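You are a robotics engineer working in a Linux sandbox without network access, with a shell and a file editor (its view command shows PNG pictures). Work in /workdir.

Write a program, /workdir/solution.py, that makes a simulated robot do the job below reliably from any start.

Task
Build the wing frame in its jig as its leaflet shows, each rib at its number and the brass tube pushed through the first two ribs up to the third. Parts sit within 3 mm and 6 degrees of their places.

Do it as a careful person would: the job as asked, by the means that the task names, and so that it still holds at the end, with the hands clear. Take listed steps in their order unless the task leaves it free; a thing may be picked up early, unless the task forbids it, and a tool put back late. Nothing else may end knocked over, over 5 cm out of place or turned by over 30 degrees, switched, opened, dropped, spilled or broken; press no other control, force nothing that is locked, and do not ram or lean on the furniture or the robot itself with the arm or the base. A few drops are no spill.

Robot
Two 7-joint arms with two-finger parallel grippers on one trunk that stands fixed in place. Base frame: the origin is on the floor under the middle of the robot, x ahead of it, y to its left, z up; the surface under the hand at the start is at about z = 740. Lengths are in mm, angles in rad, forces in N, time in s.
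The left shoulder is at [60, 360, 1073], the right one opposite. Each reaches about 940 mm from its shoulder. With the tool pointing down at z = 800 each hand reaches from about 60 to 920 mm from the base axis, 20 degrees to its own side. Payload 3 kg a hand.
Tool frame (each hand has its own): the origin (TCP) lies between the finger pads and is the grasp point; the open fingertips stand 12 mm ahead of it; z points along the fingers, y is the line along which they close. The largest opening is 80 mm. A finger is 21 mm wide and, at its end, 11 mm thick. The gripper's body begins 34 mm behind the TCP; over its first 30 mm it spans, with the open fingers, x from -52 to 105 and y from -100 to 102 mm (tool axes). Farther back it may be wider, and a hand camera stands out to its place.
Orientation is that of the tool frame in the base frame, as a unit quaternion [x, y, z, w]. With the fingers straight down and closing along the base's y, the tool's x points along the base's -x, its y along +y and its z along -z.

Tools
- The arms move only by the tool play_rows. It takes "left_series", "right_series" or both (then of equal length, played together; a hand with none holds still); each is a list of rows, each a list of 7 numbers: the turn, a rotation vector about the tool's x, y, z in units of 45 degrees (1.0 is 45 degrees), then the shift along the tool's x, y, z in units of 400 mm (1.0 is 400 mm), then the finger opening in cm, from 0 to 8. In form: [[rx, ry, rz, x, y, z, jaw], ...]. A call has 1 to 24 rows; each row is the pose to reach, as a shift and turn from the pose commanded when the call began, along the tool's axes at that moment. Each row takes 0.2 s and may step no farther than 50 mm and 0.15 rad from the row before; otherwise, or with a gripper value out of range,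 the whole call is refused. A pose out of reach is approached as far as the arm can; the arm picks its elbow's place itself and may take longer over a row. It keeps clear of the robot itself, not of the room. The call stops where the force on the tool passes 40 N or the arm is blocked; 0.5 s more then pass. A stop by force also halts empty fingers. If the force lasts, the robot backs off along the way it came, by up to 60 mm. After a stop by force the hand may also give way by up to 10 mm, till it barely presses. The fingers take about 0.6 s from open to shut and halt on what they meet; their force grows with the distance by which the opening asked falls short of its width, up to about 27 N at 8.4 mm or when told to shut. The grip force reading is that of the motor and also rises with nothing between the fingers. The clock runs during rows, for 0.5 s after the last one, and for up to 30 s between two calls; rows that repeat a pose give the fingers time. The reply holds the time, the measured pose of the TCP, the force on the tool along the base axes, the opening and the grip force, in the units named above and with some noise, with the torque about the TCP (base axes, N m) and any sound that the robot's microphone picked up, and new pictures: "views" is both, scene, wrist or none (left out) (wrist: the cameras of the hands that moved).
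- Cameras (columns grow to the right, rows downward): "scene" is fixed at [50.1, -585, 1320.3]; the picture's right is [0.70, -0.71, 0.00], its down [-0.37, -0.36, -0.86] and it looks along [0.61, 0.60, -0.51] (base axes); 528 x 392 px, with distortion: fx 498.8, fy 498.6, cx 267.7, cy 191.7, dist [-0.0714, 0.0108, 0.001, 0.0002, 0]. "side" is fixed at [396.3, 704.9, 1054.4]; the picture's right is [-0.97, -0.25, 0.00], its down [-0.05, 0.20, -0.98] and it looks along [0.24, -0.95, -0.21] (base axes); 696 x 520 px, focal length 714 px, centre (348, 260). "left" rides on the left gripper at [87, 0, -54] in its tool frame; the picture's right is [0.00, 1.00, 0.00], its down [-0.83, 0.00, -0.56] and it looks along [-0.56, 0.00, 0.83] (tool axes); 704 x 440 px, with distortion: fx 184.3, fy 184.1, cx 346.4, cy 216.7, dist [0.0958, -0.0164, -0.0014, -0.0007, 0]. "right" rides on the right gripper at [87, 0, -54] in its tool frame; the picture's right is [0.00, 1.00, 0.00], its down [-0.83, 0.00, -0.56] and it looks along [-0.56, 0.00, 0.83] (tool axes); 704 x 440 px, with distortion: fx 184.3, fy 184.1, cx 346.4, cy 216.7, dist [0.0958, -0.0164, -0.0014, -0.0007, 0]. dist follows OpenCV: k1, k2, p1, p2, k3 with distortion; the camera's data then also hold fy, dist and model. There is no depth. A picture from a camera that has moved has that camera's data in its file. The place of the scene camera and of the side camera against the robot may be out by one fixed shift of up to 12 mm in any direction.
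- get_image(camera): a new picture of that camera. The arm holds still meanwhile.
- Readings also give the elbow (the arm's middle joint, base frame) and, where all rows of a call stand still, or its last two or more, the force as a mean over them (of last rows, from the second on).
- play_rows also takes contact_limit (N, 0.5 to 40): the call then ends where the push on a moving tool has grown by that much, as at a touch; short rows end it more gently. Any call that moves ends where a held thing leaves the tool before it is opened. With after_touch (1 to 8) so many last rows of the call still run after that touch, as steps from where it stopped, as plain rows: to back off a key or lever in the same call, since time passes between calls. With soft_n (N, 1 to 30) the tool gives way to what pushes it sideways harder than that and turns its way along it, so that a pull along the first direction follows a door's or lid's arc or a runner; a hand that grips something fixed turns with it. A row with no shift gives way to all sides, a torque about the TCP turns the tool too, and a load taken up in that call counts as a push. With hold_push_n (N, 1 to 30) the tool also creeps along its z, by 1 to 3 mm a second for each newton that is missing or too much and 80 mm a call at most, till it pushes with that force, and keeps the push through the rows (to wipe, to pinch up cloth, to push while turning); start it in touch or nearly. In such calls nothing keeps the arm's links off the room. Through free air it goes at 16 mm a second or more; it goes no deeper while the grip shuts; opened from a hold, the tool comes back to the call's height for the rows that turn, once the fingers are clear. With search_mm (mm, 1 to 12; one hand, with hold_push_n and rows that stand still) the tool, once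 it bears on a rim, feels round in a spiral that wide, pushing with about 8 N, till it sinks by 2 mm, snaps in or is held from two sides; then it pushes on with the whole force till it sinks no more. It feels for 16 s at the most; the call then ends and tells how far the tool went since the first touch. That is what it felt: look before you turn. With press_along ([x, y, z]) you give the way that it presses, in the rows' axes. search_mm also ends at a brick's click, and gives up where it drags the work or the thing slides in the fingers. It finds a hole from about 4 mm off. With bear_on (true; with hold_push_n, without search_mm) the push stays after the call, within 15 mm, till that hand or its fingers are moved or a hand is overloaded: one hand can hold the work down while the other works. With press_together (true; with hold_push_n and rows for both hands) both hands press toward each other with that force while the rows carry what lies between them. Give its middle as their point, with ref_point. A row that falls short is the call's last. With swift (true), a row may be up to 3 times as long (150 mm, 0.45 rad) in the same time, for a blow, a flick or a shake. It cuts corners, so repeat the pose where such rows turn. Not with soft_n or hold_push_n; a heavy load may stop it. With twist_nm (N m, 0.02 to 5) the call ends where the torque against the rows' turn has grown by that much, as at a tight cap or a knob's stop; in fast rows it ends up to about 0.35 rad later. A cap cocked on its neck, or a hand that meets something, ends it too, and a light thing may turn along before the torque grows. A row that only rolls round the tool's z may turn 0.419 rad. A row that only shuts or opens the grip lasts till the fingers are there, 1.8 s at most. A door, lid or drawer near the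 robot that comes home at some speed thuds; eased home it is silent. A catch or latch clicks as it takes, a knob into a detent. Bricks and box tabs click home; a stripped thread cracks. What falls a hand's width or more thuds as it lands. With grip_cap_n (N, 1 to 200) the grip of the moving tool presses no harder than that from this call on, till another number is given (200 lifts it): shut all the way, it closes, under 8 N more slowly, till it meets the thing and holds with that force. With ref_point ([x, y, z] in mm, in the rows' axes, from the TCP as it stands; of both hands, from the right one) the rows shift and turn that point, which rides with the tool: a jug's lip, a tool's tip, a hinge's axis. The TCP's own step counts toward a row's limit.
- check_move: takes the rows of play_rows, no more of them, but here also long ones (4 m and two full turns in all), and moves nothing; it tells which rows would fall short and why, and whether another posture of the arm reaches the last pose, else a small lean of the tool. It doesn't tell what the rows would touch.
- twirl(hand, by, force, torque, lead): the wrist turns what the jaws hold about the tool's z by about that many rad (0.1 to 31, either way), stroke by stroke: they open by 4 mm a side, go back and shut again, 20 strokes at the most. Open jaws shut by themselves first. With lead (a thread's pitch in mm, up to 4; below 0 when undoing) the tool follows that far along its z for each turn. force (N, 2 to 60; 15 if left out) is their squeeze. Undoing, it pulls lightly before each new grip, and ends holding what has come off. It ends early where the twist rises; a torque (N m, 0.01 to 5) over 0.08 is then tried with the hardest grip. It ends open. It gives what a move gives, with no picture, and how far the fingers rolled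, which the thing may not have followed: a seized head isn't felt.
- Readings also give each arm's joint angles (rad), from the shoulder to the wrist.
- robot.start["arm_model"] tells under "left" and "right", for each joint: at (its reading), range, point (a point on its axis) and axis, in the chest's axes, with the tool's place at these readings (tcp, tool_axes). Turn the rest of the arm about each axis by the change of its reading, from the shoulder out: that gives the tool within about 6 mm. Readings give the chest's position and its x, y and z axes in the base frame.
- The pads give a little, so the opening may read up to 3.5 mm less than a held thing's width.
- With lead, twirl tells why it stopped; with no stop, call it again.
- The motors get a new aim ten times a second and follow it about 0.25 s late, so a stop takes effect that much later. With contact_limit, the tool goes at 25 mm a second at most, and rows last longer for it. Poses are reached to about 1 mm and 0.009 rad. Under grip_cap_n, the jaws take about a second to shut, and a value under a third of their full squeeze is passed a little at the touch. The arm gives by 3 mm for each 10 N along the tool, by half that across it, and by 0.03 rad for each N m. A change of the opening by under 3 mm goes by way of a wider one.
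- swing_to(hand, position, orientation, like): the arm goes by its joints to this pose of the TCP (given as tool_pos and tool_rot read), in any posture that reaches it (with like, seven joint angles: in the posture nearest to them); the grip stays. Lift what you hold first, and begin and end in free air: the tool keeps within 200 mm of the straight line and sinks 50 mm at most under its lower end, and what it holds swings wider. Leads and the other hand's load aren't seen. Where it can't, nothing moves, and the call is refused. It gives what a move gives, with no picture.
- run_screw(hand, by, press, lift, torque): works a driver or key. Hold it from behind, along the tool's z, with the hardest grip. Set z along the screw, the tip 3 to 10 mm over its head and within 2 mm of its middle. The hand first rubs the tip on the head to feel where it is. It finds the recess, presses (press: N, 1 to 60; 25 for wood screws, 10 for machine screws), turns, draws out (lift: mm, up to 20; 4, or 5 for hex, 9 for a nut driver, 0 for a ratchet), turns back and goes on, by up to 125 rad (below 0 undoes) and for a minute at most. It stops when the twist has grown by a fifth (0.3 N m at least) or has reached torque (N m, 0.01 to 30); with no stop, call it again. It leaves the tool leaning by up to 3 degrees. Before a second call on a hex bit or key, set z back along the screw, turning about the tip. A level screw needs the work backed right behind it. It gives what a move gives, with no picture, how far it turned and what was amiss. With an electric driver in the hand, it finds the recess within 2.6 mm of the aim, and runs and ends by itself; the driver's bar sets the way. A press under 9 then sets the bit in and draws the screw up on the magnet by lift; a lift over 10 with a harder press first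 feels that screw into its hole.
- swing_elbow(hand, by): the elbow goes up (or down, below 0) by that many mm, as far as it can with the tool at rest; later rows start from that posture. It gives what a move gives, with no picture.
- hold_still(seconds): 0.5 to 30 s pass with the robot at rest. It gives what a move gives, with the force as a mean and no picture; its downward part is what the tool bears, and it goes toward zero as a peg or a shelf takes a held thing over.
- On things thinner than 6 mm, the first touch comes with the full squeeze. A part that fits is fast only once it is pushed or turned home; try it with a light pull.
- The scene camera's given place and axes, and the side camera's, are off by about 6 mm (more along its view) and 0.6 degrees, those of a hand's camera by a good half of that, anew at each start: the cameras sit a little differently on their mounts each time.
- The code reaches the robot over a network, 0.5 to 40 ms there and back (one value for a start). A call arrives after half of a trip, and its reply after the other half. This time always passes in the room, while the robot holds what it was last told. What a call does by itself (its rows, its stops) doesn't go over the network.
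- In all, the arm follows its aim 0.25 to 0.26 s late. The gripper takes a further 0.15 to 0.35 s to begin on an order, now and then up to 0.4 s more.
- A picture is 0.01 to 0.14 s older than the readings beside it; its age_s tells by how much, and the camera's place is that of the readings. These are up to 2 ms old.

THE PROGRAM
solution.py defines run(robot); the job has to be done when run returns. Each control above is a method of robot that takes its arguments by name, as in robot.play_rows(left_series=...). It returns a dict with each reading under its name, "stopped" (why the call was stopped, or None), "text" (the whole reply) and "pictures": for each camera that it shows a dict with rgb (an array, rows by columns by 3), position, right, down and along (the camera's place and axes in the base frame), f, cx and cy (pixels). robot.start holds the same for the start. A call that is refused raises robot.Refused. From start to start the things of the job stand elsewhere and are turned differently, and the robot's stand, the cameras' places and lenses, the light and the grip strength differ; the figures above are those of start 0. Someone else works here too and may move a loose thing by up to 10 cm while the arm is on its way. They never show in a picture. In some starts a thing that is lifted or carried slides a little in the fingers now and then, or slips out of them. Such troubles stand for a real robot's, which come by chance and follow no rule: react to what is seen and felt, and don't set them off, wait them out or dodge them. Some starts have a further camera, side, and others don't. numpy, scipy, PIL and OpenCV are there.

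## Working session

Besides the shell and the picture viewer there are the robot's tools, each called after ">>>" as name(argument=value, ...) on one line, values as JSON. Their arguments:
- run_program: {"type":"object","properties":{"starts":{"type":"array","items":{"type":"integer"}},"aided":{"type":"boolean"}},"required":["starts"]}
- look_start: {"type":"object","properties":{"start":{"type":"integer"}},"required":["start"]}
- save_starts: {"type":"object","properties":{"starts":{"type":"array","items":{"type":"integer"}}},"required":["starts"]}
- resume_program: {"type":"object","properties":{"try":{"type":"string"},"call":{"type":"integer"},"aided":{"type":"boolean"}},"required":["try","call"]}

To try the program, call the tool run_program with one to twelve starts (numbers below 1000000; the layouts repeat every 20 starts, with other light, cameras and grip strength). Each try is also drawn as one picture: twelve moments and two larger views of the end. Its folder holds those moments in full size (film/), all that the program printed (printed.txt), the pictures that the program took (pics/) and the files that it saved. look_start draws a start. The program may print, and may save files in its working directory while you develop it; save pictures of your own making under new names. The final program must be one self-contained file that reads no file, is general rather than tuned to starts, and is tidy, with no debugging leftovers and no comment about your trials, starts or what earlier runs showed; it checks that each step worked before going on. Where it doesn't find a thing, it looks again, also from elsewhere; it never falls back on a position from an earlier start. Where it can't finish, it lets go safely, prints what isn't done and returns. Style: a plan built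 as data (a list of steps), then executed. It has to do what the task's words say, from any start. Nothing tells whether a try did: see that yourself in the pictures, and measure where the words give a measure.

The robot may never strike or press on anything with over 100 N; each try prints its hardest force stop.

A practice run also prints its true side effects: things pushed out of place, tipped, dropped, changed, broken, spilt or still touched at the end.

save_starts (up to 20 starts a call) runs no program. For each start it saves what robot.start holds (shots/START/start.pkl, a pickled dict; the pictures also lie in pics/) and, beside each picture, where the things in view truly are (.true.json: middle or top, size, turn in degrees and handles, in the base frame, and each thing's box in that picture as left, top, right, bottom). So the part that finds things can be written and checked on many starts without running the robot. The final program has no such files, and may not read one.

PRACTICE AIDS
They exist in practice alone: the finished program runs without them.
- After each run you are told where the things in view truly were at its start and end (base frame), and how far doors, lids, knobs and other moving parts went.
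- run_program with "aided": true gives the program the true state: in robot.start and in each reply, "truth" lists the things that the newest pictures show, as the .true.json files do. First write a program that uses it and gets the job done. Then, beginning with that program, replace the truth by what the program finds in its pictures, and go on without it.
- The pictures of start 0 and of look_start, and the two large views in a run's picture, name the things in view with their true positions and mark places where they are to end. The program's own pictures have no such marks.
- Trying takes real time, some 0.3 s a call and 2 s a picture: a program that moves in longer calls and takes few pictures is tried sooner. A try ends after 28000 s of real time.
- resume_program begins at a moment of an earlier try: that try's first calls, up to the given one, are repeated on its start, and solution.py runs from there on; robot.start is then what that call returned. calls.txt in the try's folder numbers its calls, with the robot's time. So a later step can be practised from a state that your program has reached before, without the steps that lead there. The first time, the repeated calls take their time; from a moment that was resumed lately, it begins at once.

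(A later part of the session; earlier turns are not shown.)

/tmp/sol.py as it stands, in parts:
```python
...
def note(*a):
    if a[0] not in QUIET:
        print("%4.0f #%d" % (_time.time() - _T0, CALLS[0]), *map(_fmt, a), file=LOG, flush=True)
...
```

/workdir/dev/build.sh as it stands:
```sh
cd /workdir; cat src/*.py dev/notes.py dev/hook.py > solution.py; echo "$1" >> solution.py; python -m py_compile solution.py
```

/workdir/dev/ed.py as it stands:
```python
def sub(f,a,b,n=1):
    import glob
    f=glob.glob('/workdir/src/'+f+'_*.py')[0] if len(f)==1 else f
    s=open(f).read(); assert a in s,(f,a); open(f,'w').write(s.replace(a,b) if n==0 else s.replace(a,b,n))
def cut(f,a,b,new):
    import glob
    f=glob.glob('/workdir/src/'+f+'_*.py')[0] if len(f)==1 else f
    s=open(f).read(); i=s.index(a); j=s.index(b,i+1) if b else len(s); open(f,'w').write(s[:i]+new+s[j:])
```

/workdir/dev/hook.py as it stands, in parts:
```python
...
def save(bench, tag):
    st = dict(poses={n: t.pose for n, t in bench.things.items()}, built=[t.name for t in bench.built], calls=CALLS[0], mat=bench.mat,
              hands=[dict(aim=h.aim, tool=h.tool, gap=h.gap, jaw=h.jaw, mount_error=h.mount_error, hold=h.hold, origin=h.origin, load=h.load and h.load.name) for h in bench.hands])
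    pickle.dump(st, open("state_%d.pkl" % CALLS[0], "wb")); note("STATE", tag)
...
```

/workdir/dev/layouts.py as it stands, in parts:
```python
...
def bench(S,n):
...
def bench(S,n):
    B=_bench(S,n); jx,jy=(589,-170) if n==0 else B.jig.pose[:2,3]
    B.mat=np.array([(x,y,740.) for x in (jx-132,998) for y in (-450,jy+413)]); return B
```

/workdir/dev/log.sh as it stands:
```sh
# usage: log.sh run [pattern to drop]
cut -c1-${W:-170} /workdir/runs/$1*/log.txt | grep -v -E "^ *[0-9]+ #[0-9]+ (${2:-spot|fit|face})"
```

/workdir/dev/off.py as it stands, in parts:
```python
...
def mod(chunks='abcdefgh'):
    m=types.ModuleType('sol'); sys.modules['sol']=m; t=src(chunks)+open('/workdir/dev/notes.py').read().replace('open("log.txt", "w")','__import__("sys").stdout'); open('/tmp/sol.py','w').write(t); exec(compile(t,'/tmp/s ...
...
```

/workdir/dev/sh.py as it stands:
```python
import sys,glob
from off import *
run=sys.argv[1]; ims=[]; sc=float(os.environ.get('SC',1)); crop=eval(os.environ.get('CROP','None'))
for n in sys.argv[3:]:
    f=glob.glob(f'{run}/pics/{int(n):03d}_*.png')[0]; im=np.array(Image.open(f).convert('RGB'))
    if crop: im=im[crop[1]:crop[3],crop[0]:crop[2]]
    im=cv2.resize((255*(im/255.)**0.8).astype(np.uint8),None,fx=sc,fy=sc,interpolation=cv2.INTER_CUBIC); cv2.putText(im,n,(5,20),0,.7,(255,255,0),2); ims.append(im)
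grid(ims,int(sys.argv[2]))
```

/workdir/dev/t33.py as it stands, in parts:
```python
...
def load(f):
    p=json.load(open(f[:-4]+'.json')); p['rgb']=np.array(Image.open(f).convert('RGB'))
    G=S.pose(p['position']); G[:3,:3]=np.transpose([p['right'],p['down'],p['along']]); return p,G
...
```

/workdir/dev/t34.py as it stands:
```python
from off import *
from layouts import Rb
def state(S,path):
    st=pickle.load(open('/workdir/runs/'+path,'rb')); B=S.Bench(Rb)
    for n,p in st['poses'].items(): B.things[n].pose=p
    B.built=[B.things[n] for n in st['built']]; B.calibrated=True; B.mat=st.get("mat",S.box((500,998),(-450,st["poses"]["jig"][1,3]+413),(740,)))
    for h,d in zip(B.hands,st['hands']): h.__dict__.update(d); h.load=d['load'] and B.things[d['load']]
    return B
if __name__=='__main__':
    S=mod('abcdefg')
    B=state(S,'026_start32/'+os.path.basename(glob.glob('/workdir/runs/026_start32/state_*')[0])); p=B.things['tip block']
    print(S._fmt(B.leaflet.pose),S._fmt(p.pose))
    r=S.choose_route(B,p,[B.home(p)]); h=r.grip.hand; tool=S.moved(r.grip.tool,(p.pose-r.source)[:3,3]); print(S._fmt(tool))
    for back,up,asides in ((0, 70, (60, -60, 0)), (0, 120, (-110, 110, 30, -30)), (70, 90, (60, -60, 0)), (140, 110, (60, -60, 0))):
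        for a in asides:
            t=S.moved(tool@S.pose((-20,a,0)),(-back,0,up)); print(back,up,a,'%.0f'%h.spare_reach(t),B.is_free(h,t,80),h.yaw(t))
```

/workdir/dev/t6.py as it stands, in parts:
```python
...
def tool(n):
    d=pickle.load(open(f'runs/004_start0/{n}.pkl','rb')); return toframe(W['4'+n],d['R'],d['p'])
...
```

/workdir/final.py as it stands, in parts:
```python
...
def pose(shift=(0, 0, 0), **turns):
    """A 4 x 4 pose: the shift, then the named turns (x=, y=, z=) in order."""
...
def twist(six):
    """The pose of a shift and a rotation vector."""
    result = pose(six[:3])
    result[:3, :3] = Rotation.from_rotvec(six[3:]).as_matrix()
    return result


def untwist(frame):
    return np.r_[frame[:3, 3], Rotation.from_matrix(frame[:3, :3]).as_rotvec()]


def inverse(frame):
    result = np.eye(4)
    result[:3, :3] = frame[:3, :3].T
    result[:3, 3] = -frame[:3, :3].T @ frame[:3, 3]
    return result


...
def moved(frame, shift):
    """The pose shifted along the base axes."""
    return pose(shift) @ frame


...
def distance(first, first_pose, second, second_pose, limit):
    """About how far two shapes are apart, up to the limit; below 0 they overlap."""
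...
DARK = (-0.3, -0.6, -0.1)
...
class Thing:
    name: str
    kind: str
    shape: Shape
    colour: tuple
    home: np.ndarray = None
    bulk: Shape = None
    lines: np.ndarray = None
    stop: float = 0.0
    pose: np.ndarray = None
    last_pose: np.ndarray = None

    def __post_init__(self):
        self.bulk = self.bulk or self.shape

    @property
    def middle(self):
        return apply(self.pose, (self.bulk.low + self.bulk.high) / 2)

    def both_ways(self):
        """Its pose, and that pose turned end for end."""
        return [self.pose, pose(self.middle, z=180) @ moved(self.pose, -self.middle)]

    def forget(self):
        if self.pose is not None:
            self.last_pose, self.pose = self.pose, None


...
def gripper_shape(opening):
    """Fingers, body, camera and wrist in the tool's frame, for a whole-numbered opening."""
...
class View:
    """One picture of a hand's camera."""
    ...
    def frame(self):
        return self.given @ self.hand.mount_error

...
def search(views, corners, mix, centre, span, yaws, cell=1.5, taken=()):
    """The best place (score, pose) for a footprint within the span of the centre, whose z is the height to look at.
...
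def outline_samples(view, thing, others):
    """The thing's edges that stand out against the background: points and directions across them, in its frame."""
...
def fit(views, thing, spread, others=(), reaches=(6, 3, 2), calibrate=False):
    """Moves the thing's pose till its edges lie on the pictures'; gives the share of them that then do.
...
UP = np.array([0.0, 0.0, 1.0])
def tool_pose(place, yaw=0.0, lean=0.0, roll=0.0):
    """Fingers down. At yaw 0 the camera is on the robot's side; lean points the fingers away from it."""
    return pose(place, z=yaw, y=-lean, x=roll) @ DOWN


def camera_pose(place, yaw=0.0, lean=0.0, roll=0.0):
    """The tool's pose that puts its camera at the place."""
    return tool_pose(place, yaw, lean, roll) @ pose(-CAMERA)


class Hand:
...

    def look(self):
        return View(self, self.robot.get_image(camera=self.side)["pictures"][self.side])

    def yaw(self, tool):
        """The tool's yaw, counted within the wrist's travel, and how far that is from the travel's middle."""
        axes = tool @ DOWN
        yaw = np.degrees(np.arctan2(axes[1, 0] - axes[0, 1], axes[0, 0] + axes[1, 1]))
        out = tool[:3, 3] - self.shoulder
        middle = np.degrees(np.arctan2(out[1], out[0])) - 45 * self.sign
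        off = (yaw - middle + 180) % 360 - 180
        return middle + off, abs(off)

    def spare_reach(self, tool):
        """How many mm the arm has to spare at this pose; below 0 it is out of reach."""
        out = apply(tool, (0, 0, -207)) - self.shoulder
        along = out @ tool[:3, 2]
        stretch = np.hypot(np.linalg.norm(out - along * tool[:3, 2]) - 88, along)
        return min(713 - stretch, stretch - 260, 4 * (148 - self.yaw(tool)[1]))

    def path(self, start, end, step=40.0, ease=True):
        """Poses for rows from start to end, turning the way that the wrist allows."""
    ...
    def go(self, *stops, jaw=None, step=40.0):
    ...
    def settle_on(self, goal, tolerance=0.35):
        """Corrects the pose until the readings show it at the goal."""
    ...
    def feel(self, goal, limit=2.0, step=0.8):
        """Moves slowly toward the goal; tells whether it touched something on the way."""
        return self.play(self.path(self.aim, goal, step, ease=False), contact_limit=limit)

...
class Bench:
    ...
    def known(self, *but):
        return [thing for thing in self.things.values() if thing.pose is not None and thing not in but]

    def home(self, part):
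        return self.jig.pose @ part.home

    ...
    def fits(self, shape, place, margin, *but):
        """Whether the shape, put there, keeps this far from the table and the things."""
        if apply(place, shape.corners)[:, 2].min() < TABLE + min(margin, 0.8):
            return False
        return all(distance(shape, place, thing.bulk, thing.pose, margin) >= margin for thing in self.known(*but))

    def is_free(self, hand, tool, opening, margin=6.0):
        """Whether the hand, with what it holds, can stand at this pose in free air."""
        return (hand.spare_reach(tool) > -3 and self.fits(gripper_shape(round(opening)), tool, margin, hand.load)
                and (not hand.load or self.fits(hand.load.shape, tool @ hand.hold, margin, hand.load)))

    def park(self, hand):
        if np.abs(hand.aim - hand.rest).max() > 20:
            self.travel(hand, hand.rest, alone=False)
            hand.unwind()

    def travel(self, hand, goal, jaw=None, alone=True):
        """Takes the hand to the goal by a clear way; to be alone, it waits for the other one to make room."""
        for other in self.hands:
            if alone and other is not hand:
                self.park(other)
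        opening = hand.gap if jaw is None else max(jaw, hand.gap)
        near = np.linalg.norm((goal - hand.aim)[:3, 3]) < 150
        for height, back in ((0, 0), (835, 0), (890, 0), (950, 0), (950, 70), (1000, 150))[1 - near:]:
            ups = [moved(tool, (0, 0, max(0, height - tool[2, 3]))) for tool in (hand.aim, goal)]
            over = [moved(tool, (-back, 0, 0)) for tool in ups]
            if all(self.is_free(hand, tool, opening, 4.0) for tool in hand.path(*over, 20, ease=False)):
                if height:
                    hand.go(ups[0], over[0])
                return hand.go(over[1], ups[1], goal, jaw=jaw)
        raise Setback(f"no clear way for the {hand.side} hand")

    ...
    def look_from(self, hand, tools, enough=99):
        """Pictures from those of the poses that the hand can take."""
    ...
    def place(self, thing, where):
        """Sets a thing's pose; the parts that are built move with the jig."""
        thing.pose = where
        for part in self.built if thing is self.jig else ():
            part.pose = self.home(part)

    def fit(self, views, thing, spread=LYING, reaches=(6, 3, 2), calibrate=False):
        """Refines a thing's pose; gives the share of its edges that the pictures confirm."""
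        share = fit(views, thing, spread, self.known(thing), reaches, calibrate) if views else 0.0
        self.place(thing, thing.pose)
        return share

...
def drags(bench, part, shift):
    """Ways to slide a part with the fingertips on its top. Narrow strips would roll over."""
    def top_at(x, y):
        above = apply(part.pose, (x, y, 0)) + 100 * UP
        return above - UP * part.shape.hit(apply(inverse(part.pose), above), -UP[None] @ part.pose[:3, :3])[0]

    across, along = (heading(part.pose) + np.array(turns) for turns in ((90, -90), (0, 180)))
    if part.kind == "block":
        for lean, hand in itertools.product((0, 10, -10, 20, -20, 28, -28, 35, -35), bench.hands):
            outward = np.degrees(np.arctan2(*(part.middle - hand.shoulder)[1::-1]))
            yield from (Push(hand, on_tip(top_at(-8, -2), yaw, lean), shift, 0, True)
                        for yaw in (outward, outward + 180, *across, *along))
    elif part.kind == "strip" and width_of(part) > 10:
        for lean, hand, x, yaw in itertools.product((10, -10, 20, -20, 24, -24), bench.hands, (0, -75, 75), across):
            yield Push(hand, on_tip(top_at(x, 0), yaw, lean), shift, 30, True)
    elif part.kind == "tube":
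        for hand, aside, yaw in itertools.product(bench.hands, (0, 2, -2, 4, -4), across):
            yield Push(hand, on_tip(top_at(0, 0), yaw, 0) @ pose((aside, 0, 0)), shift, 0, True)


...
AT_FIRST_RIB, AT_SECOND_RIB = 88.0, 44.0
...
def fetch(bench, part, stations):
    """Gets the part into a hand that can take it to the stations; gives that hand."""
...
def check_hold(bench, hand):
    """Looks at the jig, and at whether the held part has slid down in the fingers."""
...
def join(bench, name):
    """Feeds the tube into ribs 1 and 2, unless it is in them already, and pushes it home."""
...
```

```bash
cd /workdir; for r in runs/02[5-9]_* runs/030_*; do echo -n "$(basename $r): "; grep -E "T-held|HOLD|left the tool" $r/log.txt | grep -v SETBACK | python -c "
import sys,re
out=[]
for l in sys.stdin:
    if 'left the tool' in l: out.append('DROP'); continue
    m=re.search(r'T-held (.*?) \((\S+) (\S+) (\S+)\) \((\S+) (\S+)\)',l)
    if m: last=(m[1].replace('rib ','r').replace('tip block','blk').replace('lower spar','ls').replace('upper spar','us').replace('leading edge','le').replace('trailing edge','te'),float(m[4]))
    m=re.search(r'HOLD .*? (\S+) (\S+) (\S+)$',l)
    if m and 'last' in dir(): out.append('%s:%.1f/%.1f'%(*last,float(m[2])))
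print(' '.join(out))"; done
```

```text
025_start20: 025_start21: 025_start28: 025_start32: 
025_start33: 025_start36: 026_start21: blk:0.0/0.9 ls:0.4/-1.5 le:0.0/0.7
026_start32: 
026_start36: blk:-0.5/-1.2 ls:-0.3/-1.2 le:0.7/0.1 te:-0.6/-2.7
026_start5: blk:1.0/-0.2
027_start32: 
027_start33: blk:-0.4/-0.4 ls:-0.2/-1.8 le:0.5/-0.8 te:0.2/-2.3 r1:-0.8/-0.4 r2:0.1/-0.1 r3:-1.0/-0.9 r4:0.7/0.4 r5:0.1/0.4 r6:0.2/0.5 r7:-0.4/0.2 us:-1.0/-1.6 tube:0.1/-0.2
027_start34: DROP blk:-0.0/-0.1 ls:-0.1/-2.4 le:0.8/1.2 te:-0.3/-1.3 r1:-0.2/0.2 r2:-0.9/0.2 r3:-0.7/-0.8 r4:-0.7/-0.6 r5:0.0/1.0 r6:-0.4/-0.7 r7:-0.9/-0.8 us:0.2/-1.9 tube:0.5/0.5
027_start36: blk:-0.2/-0.8 ls:0.7/-0.7 le:0.5/-0.1 te:0.1/-2.5 r1:-0.2/0.5 r2:-0.5/0.1 r3:-0.7/1.1 r4:0.1/0.6 r5:-0.5/0.2 r6:-0.6/1.1 r7:-0.6/0.3 us:-0.2/-0.6
027_start41: blk:0.6/-0.0 ls:0.7/0.3 le:1.0/0.4
027_start5: blk:-0.6/-0.3 ls:-0.3/-1.2 le:1.2/-0.7 te:-0.9/-1.9 r1:0.1/0.4 r2:-0.2/0.2 r3:-0.1/1.2 r4:-0.1/0.1 r5:-0.1/1.0 r6:-0.5/-0.7 r7:0.2/0.7 us:0.8/-1.0 tube:-0.2/-0.8
028_start52: blk:0.6/0.1 ls:0.3/-1.4 le:0.2/0.2 te:-0.6/-0.8 r1:-0.3/-0.9 r2:-0.5/1.9 r3:-0.8/-0.6 r4:-1.2/0.5 r5:0.2/0.4 r6:0.0/1.1 r7:-0.6/-0.2 us:-0.1/-1.6 tube:0.0/0.3
028_start56: blk:-0.2/-1.0 ls:0.1/-0.6 le:0.5/1.1 te:0.8/-1.7 r1:-0.5/-0.3 r2:-0.3/1.0 r3:0.1/-0.2 r4:-0.3/-0.2 r5:-3.6/-3.1 DROP
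028_start60: blk:-0.2/-0.4 ls:0.3/-1.1 le:0.8/0.2 te:0.6/-1.2 r1:-0.1/-0.4 r2:0.4/0.9 r3:-0.5/0.0 r4:-0.3/0.6 r5:-0.5/-0.0 r6:-0.0/0.4 r7:-0.3/-0.1 us:-0.1/-1.4 tube:0.3/0.0
028_start61: blk:0.3/-0.0 ls:0.9/-0.1 le:-0.5/-0.0 te:0.1/-1.2 r1:0.8/0.6 r2:-0.6/1.1 r3:0.2/-0.0 r4:-0.0/-0.3 r5:-0.4/0.2 r6:0.0/0.0 r7:0.0/0.3 us:-0.1/-0.6 tube:-0.8/0.8
029_start61: tube:0.6/1.1
030_start68: blk:-0.5/-0.2 ls:-0.5/-0.8 le:0.2/-0.4 te:-0.1/-1.2 r1:-0.0/0.8 r2:0.0/0.4 r3:-0.2/2.4 r4:-0.5/0.4 r5:-1.7/-1.4 r6:0.3/0.3 r7:-1.4/-0.4 us:-0.0/-1.4 DROP
030_start70: blk:0.1/-0.8 ls:0.4/-0.8 le:-2.5/1.8 te:0.2/-1.4 r1:0.2/0.9 r2:-0.5/-0.3 r3:0.4/0.1 r4:-0.1/0.1 r5:0.2/-0.2 r6:-2.7/-2.9 r7:-0.2/0.3 us:-0.4/-0.0 tube:0.5/0.1
030_start73: blk:0.3/-0.7 ls:-0.7/-1.1 le:0.1/-0.7 te:-0.6/-1.6 r1:-0.6/-0.6 r2:0.0/0.1 r3:0.0/-0.7 r4:-0.1/-2.0 r5:-0.2/-0.4 r6:-0.2/-1.7 r7:-0.8/-1.3 us:-0.6/-1.4 tube:0.3/-0.2
030_start74: DROP blk:0.5/-0.1 ls:0.9/-1.3 le:0.3/-1.1 te:-0.7/-1.4 r1:-2.9/-0.9 r2:-0.7/0.1 r3:-0.8/-1.0 r4:-0.7/3.6 r5:-0.3/-0.8 r6:-0.6/-0.2 r7:-0.7/-0.6 us:-1.7/-2.7 tube:-1.4/0.4 tube:-0.5/0.3
030_start76: blk:0.5/-1.1 ls:-0.1/-0.2 le:-2.6/3.0 te:-0.3/-1.4 r1:-0.4/-0.7 r2:0.2/0.3 r3:-0.4/-0.8 r4:0.1/-0.5 r5:-0.7/-0.5 r6:-2.1/-2.0 r7:-0.6/-0.1 us:-1.4/-0.8 tube:0.1/-1.0 tube:-3.4/0.8 tube:-2.7/2.1 tube:-2.1/0.2 DROP
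030_start79: blk:-0.4/-0.2 ls:-0.1/-0.8 le:-0.1/0.1 te:0.2/-1.5 r1:0.8/0.8 r2:0.2/0.3 r3:-0.7/-0.6 r4:-0.4/0.1 r5:0.2/-0.1 r6:0.5/0.5 r7:-0.4/0.0 us:-1.0/-1.2 tube:0.9/0.1Traceback (most recent call last):
  File "<string>", line 9, in <module>
    if m and 'last' in dir(): out.append('%s:%.1f/%.1f'%(*last,float(m[2])))
                                                               ~~~~~^^^^^^
ValueError: could not convert string to float: '0.23]'
Traceback (most recent call last):
  File "<string>", line 9, in <module>
    if m and 'last' in dir(): out.append('%s:%.1f/%.1f'%(*last,float(m[2])))
                                                               ~~~~~^^^^^^
ValueError: could not convert string to float: '0.45]'
Traceback (most recent call last):
  File "<string>", line 9, in <module>
    if m and 'last' in dir(): out.append('%s:%.1f/%.1f'%(*last,float(m[2])))
                                                               ~~~~~^^^^^^
ValueError: could not convert string to float: '0.35]'
Traceback (most recent call last):
  File "<string>", line 9, in <module>
    if m and 'last' in dir(): out.append('%s:%.1f/%.1f'%(*last,float(m[2])))
                                                               ~~~~~^^^^^^
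ValueError: could not convert string to float: '-0.05]'
Traceback (most recent call last):
  File "<string>", line 9, in <module>
    if m and 'last' in dir(): out.append('%s:%.1f/%.1f'%(*last,float(m[2])))
                                                               ~~~~~^^^^^^
ValueError: could not convert string to float: '-0.03]'
```

```bash
cd /workdir; cat > dev/t50.py <<'EOF'
import sys,glob,json,numpy as np
run=sys.argv[1]
for f in sorted(glob.glob(run+'/pics/*.json'),key=lambda f:int(f.split('/')[-1].split('_')[0])):
    n=f.split('/')[-1]
    if int(n.split('_')[0])>=int(sys.argv[2]) and int(n.split('_')[0])<int(sys.argv[3]) and 'true' not in n:
        print(n,np.round(json.load(open(f))['position']))
EOF
python dev/t50.py runs/030_start76 800 1100; ls runs/030_start76; grep -n get_image runs/030_start76/calls.txt | sed -n '140,175p' | cut -c1-100
```

```text
801_right.json [ 817. -238.  876.]
803_right.json [ 698. -230.  876.]
805_right.json [ 758. -234.  877.]
807_right.json [ 664. -274.  849.]
826_right.json [ 820. -296.  876.]
828_right.json [ 701. -288.  877.]
830_right.json [ 761. -292.  876.]
832_right.json [ 762. -270.  837.]
852_right.json [626. -68. 868.]
941_right.json [ 644. -250.  999.]
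943_right.json [ 644. -130. 1000.]
945_right.json [645. -10. 999.]
951_left.json [645. 320. 999.]
953_left.json [ 645.  200. 1000.]
955_left.json [ 646.   79. 1000.]
960_right.json [ 820. -295.  876.]
963_right.json [ 700. -287.  876.]
965_right.json [ 761. -291.  876.]
967_right.json [ 763. -271.  838.]
988_right.json [626. -67. 867.]
1082_right.json [ 704. -310. 1000.]
1084_right.json [ 706. -190.  999.]
1086_right.json [ 705.  -70. 1000.]
1091_left.json [704. 260. 999.]
1093_left.json [706. 139. 999.]
1098_right.json [ 821. -297.  877.]
calls.txt
film
film.png
log.txt
pics
printed.txt
solution.py
state_101.pkl
state_121.pkl
state_153.pkl
state_182.pkl
state_242.pkl
state_273.pkl
state_354.pkl
state_383.pkl
state_408.pkl
state_427.pkl
state_455.pkl
state_47.pkl
state_483.pkl
state_513.pkl
state_529.pkl
state_547.pkl
state_560.pkl
state_580.pkl
state_595.pkl
state_621.pkl
state_641.pkl
state_667.pkl
state_686.pkl
state_713.pkl
state_743.pkl
777:777 1189.5 s get_image
797:797 1218.5 s get_image
884:884 1327.8 s get_image
886:886 1330.2 s get_image
888:888 1332.6 s get_image
894:894 1345.5 s get_image
896:896 1347.9 s get_image
898:898 1350.2 s get_image
903:903 1373.3 s get_image
905:905 1375.7 s get_image
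907:907 1377.7 s get_image
909:909 1381.0 s get_image
930:930 1411.4 s get_image
1022:1022 1526.0 s get_image
1024:1024 1528.3 s get_image
1026:1026 1530.7 s get_image
1031:1031 1542.9 s get_image
1033:1033 1545.2 s get_image
1038:1038 1563.8 s get_image
1040:1040 1566.2 s get_image
1042:1042 1568.2 s get_image
1044:1044 1574.9 s get_image
1053:1053 1597.1 s get_image
1133:1133 1701.5 s get_image
1135:1135 1703.9 s get_image
1137:1137 1706.2 s get_image
1143:1143 1719.4 s get_image
1145:1145 1721.7 s get_image
1147:1147 1724.1 s get_image
1152:1152 1743.7 s get_image
1154:1154 1746.1 s get_image
1156:1156 1748.0 s get_image
1158:1158 1751.3 s get_image
1176:1176 1779.5 s get_image
```

```bash
cd /workdir/dev; cp -r ../src ../src_030; cat > e2.py <<'EOF'
from ed import *
sub('d','''    def look(self):
''','''    @property
    def body(self):
        return Thing("gripper", "fixture", gripper_shape(round(self.gap)), DARK, pose=self.tool)

    def look(self):
''')
sub('d','''    def yaw(self, tool):''','''    def bearing(self, place):
        """The direction from the shoulder to the place."""
        return np.degrees(np.arctan2(*(place - self.shoulder)[1::-1]))

    def yaw(self, tool):''')
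sub('d','''        out = tool[:3, 3] - self.shoulder
        middle = np.degrees(np.arctan2(out[1], out[0])) - 45 * self.sign
''','''        middle = self.bearing(tool[:3, 3]) - 45 * self.sign
''')
sub('f','''            outward = np.degrees(np.arctan2(*(part.middle - hand.shoulder)[1::-1]))
''','''            outward = hand.bearing(part.middle)
''')
sub('e','''    def home(self, part):''','''    def other(self, hand):
        return self.hands[hand is self.hands[0]]

    def home(self, part):''')
cut('e','    def is_free(','    def park(','''    def is_free(self, hand, tool, opening, margin=6.0):
        """Whether the hand, with what it holds, can stand at this pose in free air."""
        gripper, other = gripper_shape(round(opening)), self.other(hand).body
        return (hand.spare_reach(tool) > -3 and self.fits(gripper, tool, margin, hand.load)
                and distance(gripper, tool, other.shape, other.pose, 4 * margin) >= 4 * margin
                and (not hand.load or self.fits(hand.load.shape, tool @ hand.hold, margin, hand.load)))

''')
sub('e','''        """Takes the hand to the goal by a clear way; to be alone, it waits for the other one to make room."""
        for other in self.hands:
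            if alone and other is not hand:
                self.park(other)
''','''        """Takes the hand to the goal by a clear way; to be alone, it waits for the other one, if empty, to make room."""
        if alone and not self.other(hand).load:
            self.park(self.other(hand))
''')
EOF
PYTHONPATH=. python e2.py; cat > x1.py <<'EOF'
RESUME="/workdir/runs/030_start76/state_743.pkl"
def side_spots(bench, hand):
    watcher, middle = bench.other(hand), hand.load.middle
    return [pose(middle, z=watcher.bearing(middle) + turn) @ camera_pose((-far, 0, up), 0, 20)
            for far, up in ((190, 90), (220, 90), (250, 100), (280, 110)) for turn in (0, 20, -20, 40, -40)]
def meas(bench, hand, views, tag):
    part = hand.load
    for v in views:
        ref = replace(bench.jig); sj = fit([v], ref, (2,2,2,.5,.5,.5), bench.known(bench.jig)+[hand.body], (4,2))
        seen = replace(part); s0 = fit([v], seen, (1,.3,5,.1,6,.3), bench.known(part)+[hand.body], (10,6,3,2))
        corr = bench.jig.pose @ inverse(ref.pose) @ seen.pose
        note("SIDE", tag, v.frame[:3,3]-part.middle, sj, s0, len(outline_samples(v, seen, bench.known(part)+[hand.body])[0]), inverse(part.pose)@seen.pose, inverse(part.pose)@corr)
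def main(bench):
    tube = bench.things["tube"]
    stations = [bench.home(tube) @ pose((out, 0, 0)) for out in (AT_SECOND_RIB - 2, AT_FIRST_RIB + 8)]
    hand = fetch(bench, tube, stations); w = bench.other(hand)
    def tool_at(out): return bench.home(tube) @ pose((out, 0, .2)) @ inverse(hand.hold)
    bench.travel(hand, moved(tool_at(96), 30 * UP))
    check_hold(bench, hand)
    hand.go(tool_at(96), step=12)
    save(bench, "pre")
    meas(bench, hand, bench.look_from(w, side_spots(bench, hand), 3), "first")
    for k in range(3):
        hand.robot.hold_still(seconds=10); meas(bench, hand, [w.look()], "wait")
    for k in range(4):
        hand.settle_on(moved(tool_at(91), 0*UP)); st = hand.feel(tool_at(82) @ pose((0, 4, 0)), 2.0, 0.6); note("fed", st, inverse(bench.home(tube)) @ tube.pose, hand.force)
        hand.go(tool_at(96), step=5); meas(bench, hand, [w.look()], "poked")
EOF
cd ..; sh dev/build.sh "$(cat dev/x1.py)"
```

```text
(no output)
```

>>> resume_program(try="030_start76", call=743, aided=true)

```text
start 76: the program ran to its end; ended at 1307 s after 109 calls; force stops 0; side effects: wing tube is still touched; picture: runs/031_start76/film.png
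truly, at the start (base frame, mm): wing jig middle [639.0, -220.0, 763.0], turned -90.0 degrees; first rib middle [675.0, 54.0, 762.0], turned -1.0 degrees; second rib middle [771.0, 51.0, 762.0], turned -1.0 degrees; third rib middle [611.0, 51.0, 762.0], turned -1.0 degrees; fourth rib middle [707.0, 47.0, 762.0], turned -1.0 degrees; fifth rib middle [579.0, 47.0, 762.0], turned -1.0 degrees; sixth rib middle [739.0, 43.0, 762.0], turned -1.0 degrees; seventh rib middle [643.0, 42.0, 762.0], turned -1.0 degrees; spruce spar middle [800.0, -220.0, 761.0], turned -90.0 degrees; spruce spar middle [823.0, -220.0, 761.0], turned -90.0 degrees; balsa leading edge middle [846.0, -220.0, 763.0], turned -90.0 degrees; balsa trailing edge middle [873.0, -220.0, 761.0], turned -90.0 degrees; brass joiner tube middle [755.0, -282.0, 744.0], turned 86.0 degrees; balsa tip block middle [842.0, 1.0, 750.0], turned -10.0 degrees; rib holder middle [675.0, 39.0, 749.0], turned -1.0 degrees; brass nose weight middle [580.0, -520.0, 752.0], turned -90.0 degrees
truly, at the end (base frame, mm): wing jig middle [639.0, -220.0, 763.0], turned -90.0 degrees; first rib middle [641.0, -61.0, 779.0], turned -87.0 degrees; second rib middle [633.0, -104.0, 777.0], turned -90.0 degrees; third rib middle [630.0, -148.0, 777.0], turned -90.0 degrees; fourth rib middle [629.0, -192.0, 777.0], turned -90.0 degrees; fifth rib middle [626.0, -236.0, 777.0], turned -90.0 degrees; sixth rib middle [624.0, -280.0, 777.0], turned -90.0 degrees; seventh rib middle [622.0, -324.0, 777.0], turned -90.0 degrees; spruce spar middle [604.0, -204.0, 790.0], turned -90.0 degrees; spruce spar middle [605.0, -202.0, 770.0], turned -90.0 degrees; balsa leading edge middle [570.0, -202.0, 772.0], turned -87.0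 degrees; balsa trailing edge middle [691.0, -203.0, 770.0], turned -98.0 degrees; brass joiner tube middle [626.0, 0.0, 776.0], turned 90.0 degrees; balsa tip block middle [626.0, -366.0, 777.0], turned -89.0 degrees; rib holder middle [673.0, 39.0, 749.0], turned 0.0 degrees; blue spares carton middle [610.0, 318.0, 748.0], turned -84.0 degrees
truly, parts that move: brown mailer lid turns from 90 (shut) to 0 (open) degrees: -0 at the start, -0 to -0 on the way, -0 at the end; brown mailer back wall turns from 90 (shut) to 0 (open) degrees: -0 at the start, -0 to -0 on the way, -0 at the end; brown mailer right lid wing turns from 90 (shut) to 0 (open) degrees: 0 at the start, 0 to 0 on the way, 0 at the end
```

```bash
cd /workdir; W=220 sh dev/log.sh 031_start76 'face|ribs|press |spot|fit|parked|drag|found [^t]'; ls runs/031_start76/pics | grep png | tail -14
```

```text
 526 #743 route tube 29.30 R x18 z9.0 l0 r0 o13 c16 drag:R y-4 l0 by(2 -60)
 545 #751 route tube 28.23 R x18 z9.0 l0 r0 o20 c11 drag:R y-4 l-0 by(4 -105)
 550 #753 last look tube 0.90 102 [-0.32 -0.05 -0.45 | -0.00 0.00 -0.19]
 554 #761 shove down True (0.98 0.02 -0.93) (0.00 0.50 -0.20)
 568 #773 shoved (4.58 -104.68 -0.83) (3.65 -104.94 0.00) (0.40 1.30 1.60)
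 570 #774 route tube 10.83 R x18 z9.0 l0 r0 o20 c11 None
 573 #776 T-moved tube (755.00 -282.00 744.00 86.00 18.00) (759.00 -381.00 744.00 86.00 18.00)
 577 #780 route tube 15.50 R x18 z9.0 l0 r0 o13 c16 None
 579 #782 last look tube 0.87 99 [0.32 0.19 -0.41 | -0.00 0.00 -0.13]
 587 #798 gripped tube 6.90 (0.37 -0.38 -0.15) (-0.16 0.08 0.01)
 594 #802 T-held tube (0.12 0.13 0.35) (90.00 19.00)
 594 #802 HOLD tube 0.91 -0.27 6.90
 595 #803 STATE pre
 600 #806 T-held tube (-0.88 0.23 0.54) (90.00 19.00)
 601 #807 SHORT [474.41 97.17 864.47 | 180.00 20.00 147.62] [550.60 131.10 858.80 | -179.58 20.53 119.39] 80.11 time: 1232.9 (-0.08 0.33 0.52 2.42 0.39 0.16 -1.05)
 602 #808 T-held tube (-0.88 0.23 0.54) (90.00 19.00)
 603 #809 SHORT [450.63 39.43 864.47 | -180.00 20.00 167.62] [550.70 131.10 858.70 | -179.63 20.38 119.38] 101.44 time: 1233.9 (-0.08 0.33 0.52 2.42 0.39 0.17 -1.05)
 604 #810 T-held tube (-0.88 0.23 0.54) (90.00 19.00)
 604 #810 SIDE first (-77.31 236.51 98.24) 0.88 0.83 24 [-0.63 0.13 -0.57 | -0.00 -0.99 0.11] [-0.15 0.29 -0.45 | 0.03 -0.96 0.19]
 604 #810 SIDE first (-125.65 216.18 100.35) 0.93 0.83 30 [-0.59 0.06 0.72 | 0.00 0.31 0.05] [-0.22 0.58 1.21 | -0.10 0.27 0.02]
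 604 #810 SIDE first (-125.55 216.28 100.25) 0.93 0.86 30 [-0.40 0.03 0.74 | 0.00 0.50 0.03] [-0.04 0.59 1.31 | -0.13 0.45 0.01]
 611 #812 T-held tube (-0.88 0.23 0.54) (90.00 19.00)
 611 #812 SIDE wait (-125.55 216.18 100.25) 0.93 0.86 29 [-0.42 0.04 0.70 | 0.00 0.72 0.04] [-0.03 0.58 1.25 | -0.12 0.68 0.01]
 618 #814 T-held tube (-0.88 0.23 0.54) (90.00 19.00)
 618 #814 SIDE wait (-125.55 216.18 100.25) 0.92 0.85 30 [-0.49 0.05 0.31 | 0.00 0.09 0.04] [-0.11 0.59 0.84 | -0.12 0.05 0.02]
 624 #816 T-held tube (-0.88 0.23 0.54) (90.00 19.00)
 625 #816 SIDE wait (-125.55 216.28 100.25) 0.93 0.86 29 [-0.47 0.04 0.65 | 0.00 0.73 0.04] [-0.12 0.61 1.23 | -0.12 0.68 0.02]
 631 #824 fed True [86.39 1.94 0.38 | 0.27 0.28 0.09] (0.80 1.50 0.30)
 634 #826 T-held tube (-0.08 0.00 -0.05) (90.00 19.00)
 634 #826 SIDE poked (-125.32 216.98 99.75) 0.94 0.68 23 [-0.95 0.11 1.07 | -0.00 -1.04 0.09] [-0.60 0.65 1.40 | -0.08 -1.06 0.10]
 640 #834 fed True [86.39 1.99 0.97 | -0.06 -0.37 0.09] (-0.50 1.30 -0.50)
 642 #836 T-held tube (0.23 0.05 0.45) (90.00 19.00)
 643 #836 SIDE poked (-126.27 217.28 100.15) 0.94 0.77 30 [0.01 -0.01 0.40 | 0.00 0.37 -0.01] [0.38 0.60 0.89 | -0.08 0.33 0.00]
 649 #844 fed True [86.20 3.61 0.47 | -0.06 0.28 0.00] (0.20 1.50 0.60)
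 652 #846 T-held tube (-0.39 0.31 0.47) (90.00 19.00)
 652 #846 SIDE poked (-125.54 215.67 99.27) 0.94 0.74 29 [-0.42 0.04 1.07 | 0.00 0.69 0.04] [-0.13 0.69 1.37 | -0.06 0.67 0.06]
 656 #850 fed True [86.36 1.92 0.05 | 0.19 -0.13 0.09] (0.10 0.20 -0.10)
 658 #852 T-held tube (-0.34 0.31 -0.22) (90.00 19.00)
 658 #852 SIDE poked (-125.54 216.72 99.58) 0.94 0.63 24 [-1.00 0.12 0.61 | -0.00 -2.25 0.10] [-0.63 0.76 0.92 | -0.05 -2.26 0.13]
834_right.png
836_right.png
838_right.png
858_right.png
863_left.png
865_left.png
867_left.png
869_left.png
871_left.png
873_left.png
883_left.png
893_left.png
904_left.png
910_left.png
```

```bash
cd /workdir; grep -E "T-moved (rib 1|upper|rib h)|PLACED (rib 1|upper)|T-held upper|poke|slid|levelled|pressed" runs/030_start76/log.txt | cut -c1-150 | tail -22; SC=1 python dev/sh.py runs/031_start76 2 858 863 865 910; ls runs/031_start76/pics | grep png | head -30 | tr '\n' ' '
```

```text
 454 #295 T-moved upper spar (800.00 -220.00 761.00 -90.00 0.00) (791.00 -220.00 761.00 -90.00 0.00)
 524 #366 poke 0 0 9 [0.02 -0.88 0.54 | -0.32 0.00 -0.17] (-0.16 0.46 3.88)
 529 #370 slid True [-149.70 0.04 -0.95 | -0.23 -1.86 -0.09] (2.37 -1.22 -0.18)
 530 #371 levelled [-2.66 -0.43 0.80 | -0.01 -0.22 -0.01] (2.38 2.54 3.90)
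 531 #372 pressed [-2.59 -0.42 0.64 | -0.02 -0.06 -0.01] (1.14 0.10 3.85)
 576 #421 poke 0 0 23 [0.27 -0.21 0.98 | -0.32 0.20 -0.02] (-1.24 -0.56 3.80)
 580 #425 T-moved rib 1 (634.00 -60.00 809.00 -90.00 0.00) (635.00 -60.00 777.00 -90.00 0.00)
 582 #427 PLACED rib 1 0.96 [-0.48 -0.56 0.44 | -0.33 0.07 -0.10] (0.48 0.72 0.49)
 631 #466 poke 0 0 14 [0.41 0.16 5.30 | 0.11 0.11 -0.09] (-0.36 0.13 4.87)
 644 #477 poke -1 0 14 [-0.80 0.03 -0.40 | -0.11 -0.47 0.04] (-0.83 0.37 3.83)
 700 #523 poke 0 0 14 [-0.36 0.30 0.41 | 0.14 0.19 0.06] (-0.53 -0.02 4.14)
 741 #554 poke 0 0 14 [0.45 0.04 -0.14 | 0.16 0.07 -0.04] (-0.72 -0.31 4.75)
 782 #589 poke 0 0 14 [0.44 -0.05 0.25 | 0.04 0.05 0.03] (-1.28 -0.38 4.56)
 838 #635 poke 0 0 14 [-0.04 0.10 -0.75 | -0.04 -0.10 -0.06] (0.05 0.26 4.54)
 888 #680 poke 0 0 14 [0.35 -0.34 0.16 | -0.03 0.04 0.16] (-1.49 0.06 4.22)
 934 #716 T-held upper spar (-0.13 -0.10 -1.44) (-90.00 2.00)
 945 #724 poke 0 0 11 [0.21 -0.20 0.57 | -0.23 0.22 0.08] (-0.05 0.24 4.19)
 955 #730 slid True [-148.58 0.12 -0.32 | 0.01 -1.72 0.15] (2.60 0.19 0.87)
 957 #731 levelled [-1.33 0.44 0.52 | 0.18 0.06 0.15] (-0.00 -0.30 2.90)
 959 #732 pressed [-1.23 0.34 0.52 | 0.18 0.06 0.15] (0.33 1.13 4.49)
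 965 #736 T-moved upper spar (605.00 -199.00 818.00 -90.00 2.00) (604.00 -204.00 784.00 -90.00 0.00)
 975 #743 PLACED upper spar 0.90 [-1.01 1.32 0.30 | 0.40 -0.03 0.11] (1.01 1.62 0.37)
798_right.png 802_right.png 804_right.png 806_right.png 808_right.png 832_right.png 834_right.png 836_right.png 838_right.png 858_right.png 863_left.png 865_left.png 867_left.png 869_left.png 871_left.png 873_left.png 883_left.png 893_left.png 904_left.png 910_left.png 
```

View /workdir/pics/sheet.png

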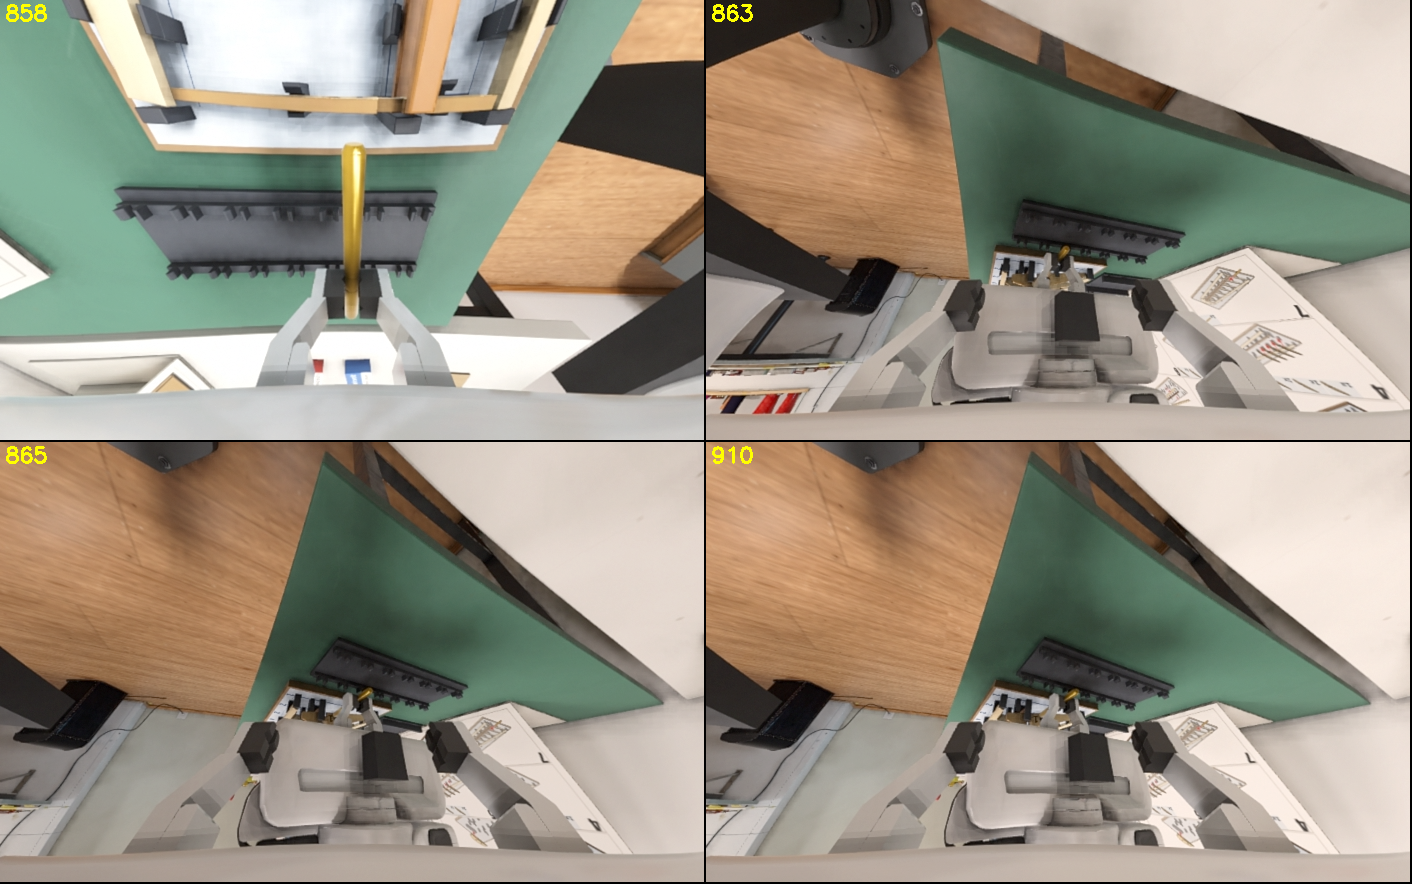

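```bash
cd /workdir; python dev/t50.py runs/030_start76 1100 1400 | grep -E " 86[5-9]\.| 87[0-1]\."; python dev/t50.py runs/030_start74 860 1100 | grep -E " 86[0-9]\."; CROP="(250,100,450,380)" SC=2 python dev/sh.py runs/030_start76 4 852 988 1111 1237 2>&1 | tail -1
```

```text
1113_right.json [625. -69. 867.]
1238_right.json [628. -67. 869.]
897_right.json [626.  32. 861.]
1031_right.json [626.  31. 862.]
1095_right.json [618. -89. 864.]
IndexError: list index out of range
```

```bash
cd /workdir; CROP="(250,100,450,380)" SC=2 python dev/sh.py runs/030_start76 4 852 988 1113 1238 2>&1 | tail -1
```

```text
(no output)
```

View /workdir/pics/sheet.png

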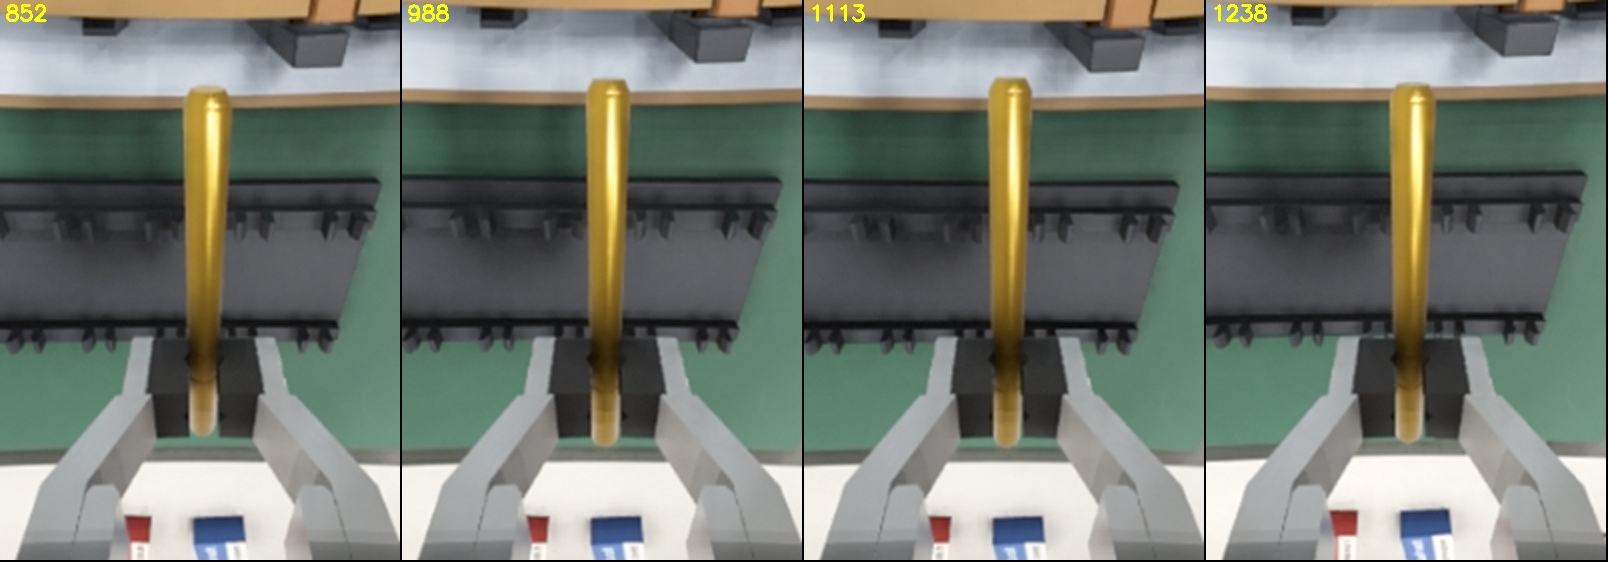

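```bash
cd /workdir/dev; cat > t51.py <<'EOF'
from t34 import *
import re
S=mod('abcdefg'); S.QUIET|={'fit','spot'}
def cases(run,want):
    d='/workdir/runs/'+run
    calls=[int(l.split()[0]) for l in open(d+'/calls.txt') if 'get_image' in l]
    pics=sorted([f for f in glob.glob(d+'/pics/*.png') if not os.path.basename(f).startswith('000')],key=lambda f:int(os.path.basename(f).split('_')[0]))
    assert len(calls)==len(pics),(len(calls),len(pics))
    pic=dict(zip(calls,pics)); st=None
    for l in open(d+'/log.txt'):
        m=re.match(r' *\d+ #(\d+) (.*)',l)
        if not m: continue
        n,t=int(m[1]),m[2]
        if t.startswith('STATE'): st=n
        if t.startswith('route tube'): route=t
        if t.startswith('gripped'): off=np.array(re.search(r'\((.*?)\)',t)[1].split(),float); gap=float(re.search(r'(\S+) \(',t)[1])
        if t.startswith('T-held'): tr=np.array(re.search(r'\((.*?)\)',t)[1].split(),float)
        if t.startswith('HOLD') and re.search(want,t):
            name=re.match(r'HOLD (.*?) \S+ \S+ \S+$',t.strip())[1]
            B=state(S,f'{run}/state_{st}.pkl'); f=pic[n]; side=f.split('_')[-1][:-4]; h=B.hands[side=='left']; part=B.things[name]
            p=json.load(open(f[:-4]+'.json')); p['rgb']=np.array(Image.open(f).convert('RGB'))
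            G=S.pose(p['position']); G[:3,:3]=np.transpose([p['right'],p['down'],p['along']])
            if name=='tube':
                m=re.search(r' [RL](f?) x(\S+) z(\S+) l(\S+)',route); h.hold=S.moved(S.inverse(S.tool_pose((float(m[2]),0,float(m[3])),180*len(m[1]),float(m[4]))),off*(1,0,1))
            h.tool=G@S.inverse(mount(d,side)); h.gap=gap; h.load=part; part.pose=h.tool@h.hold
            yield B,h,part,S.View(h,p),tr
def mount(d,side):
    st=pickle.load(open(sorted(glob.glob(d+'/state_*'))[0],'rb'))
    return MOUNTS[d,side] if (d,side) in MOUNTS else None
MOUNTS={}
def learn(d):
    # camera in tool from the start picture (tool pose is known there)
    for side in ('left','right'):
        p=json.load(open(f'{d}/pics/000_{side}.json')); G=S.pose(p['position']); G[:3,:3]=np.transpose([p['right'],p['down'],p['along']])
        MOUNTS[d,side]=S.twist(np.array([87,0,-53.4,-0.467,-0.468,1.519]))
        print(side,S.untwist(G))
if __name__=='__main__':
    print(json.load(open('/workdir/runs/030_start76/pics/000_left.json')))
    print(json.load(open('/workdir/runs/030_start76/pics/852_right.json')))
EOF
python t51.py
```

```text
{'position': [568.6, 135.0, 1057.3], 'right': [-0.0004, 1.0, 0.0001], 'down': [0.8268, 0.0002, 0.5626], 'along': [0.5626, 0.0002, -0.8268], 'f': 184.3, 'cx': 346.4, 'cy': 216.7, 'fy': 184.1, 'dist': [0.0958, -0.0164, -0.0014, -0.0007, 0], 'model': 'radial', 'age_s': 0.091}
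{'position': [626.4, -68.3, 867.8], 'right': [-1.0, 0.0041, -0.0029], 'down': [0.0018, 0.829, 0.5592], 'along': [0.0047, 0.5592, -0.829], 'f': 184.3, 'cx': 346.4, 'cy': 216.7, 'fy': 184.1, 'dist': [0.0958, -0.0164, -0.0014, -0.0007, 0], 'model': 'radial', 'age_s': 0.076}
```

```bash
cd /workdir/dev; python - <<'EOF'
from off import *
S=mod('a')
for d in sorted(glob.glob('/workdir/shots/*'))[:6]:
    st=pickle.load(open(d+'/start.pkl','rb'))
    for s in ('left','right'):
        p=st['pictures'][s]; G=S.pose(p['position']); G[:3,:3]=np.transpose([p['right'],p['down'],p['along']])
        T=S.pose(st[s+'_tool_pos']); T[:3,:3]=S.Rotation.from_quat(st[s+'_tool_rot']).as_matrix()
        print(d,s,np.round(S.untwist(S.inverse(T)@G),4).tolist(),p['f'],p['rgb'].shape)
EOF
```

```text
/workdir/shots/0 left [86.3, -0.3, -53.8, -0.4653, -0.4673, 1.5197] 184.3 (440, 704, 3)
/workdir/shots/0 right [87.1, 0.0, -53.1, -0.4656, -0.4672, 1.5194] 184.3 (440, 704, 3)
/workdir/shots/1 left [86.9, 0.1, -53.7, -0.4686, -0.4699, 1.5186] 184.3 (440, 704, 3)
/workdir/shots/1 right [86.3, 0.0726, -53.5, -0.4685, -0.4702, 1.5207] 184.3 (440, 704, 3)
/workdir/shots/10 left [86.8, -0.1, -53.6, -0.4673, -0.4679, 1.5204] 184.3 (440, 704, 3)
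/workdir/shots/10 right [86.1, 0.1, -53.2, -0.4672, -0.4678, 1.5203] 184.3 (440, 704, 3)
/workdir/shots/11 left [87.0, 0.1, -53.6, -0.4669, -0.4677, 1.5188] 184.3 (440, 704, 3)
/workdir/shots/11 right [86.2, 0.0724, -53.2, -0.4669, -0.4682, 1.5206] 184.3 (440, 704, 3)
/workdir/shots/12 left [86.4, -0.5, -53.8, -0.4683, -0.4668, 1.5192] 184.3 (440, 704, 3)
/workdir/shots/12 right [87.2, 0.1, -53.1, -0.4684, -0.4666, 1.5196] 184.3 (440, 704, 3)
/workdir/shots/13 left [86.8, 0.3, -53.6, -0.4687, -0.4682, 1.5189] 184.3 (440, 704, 3)
/workdir/shots/13 right [86.2, 0.0, -53.4, -0.469, -0.4683, 1.5189] 184.3 (440, 704, 3)
```

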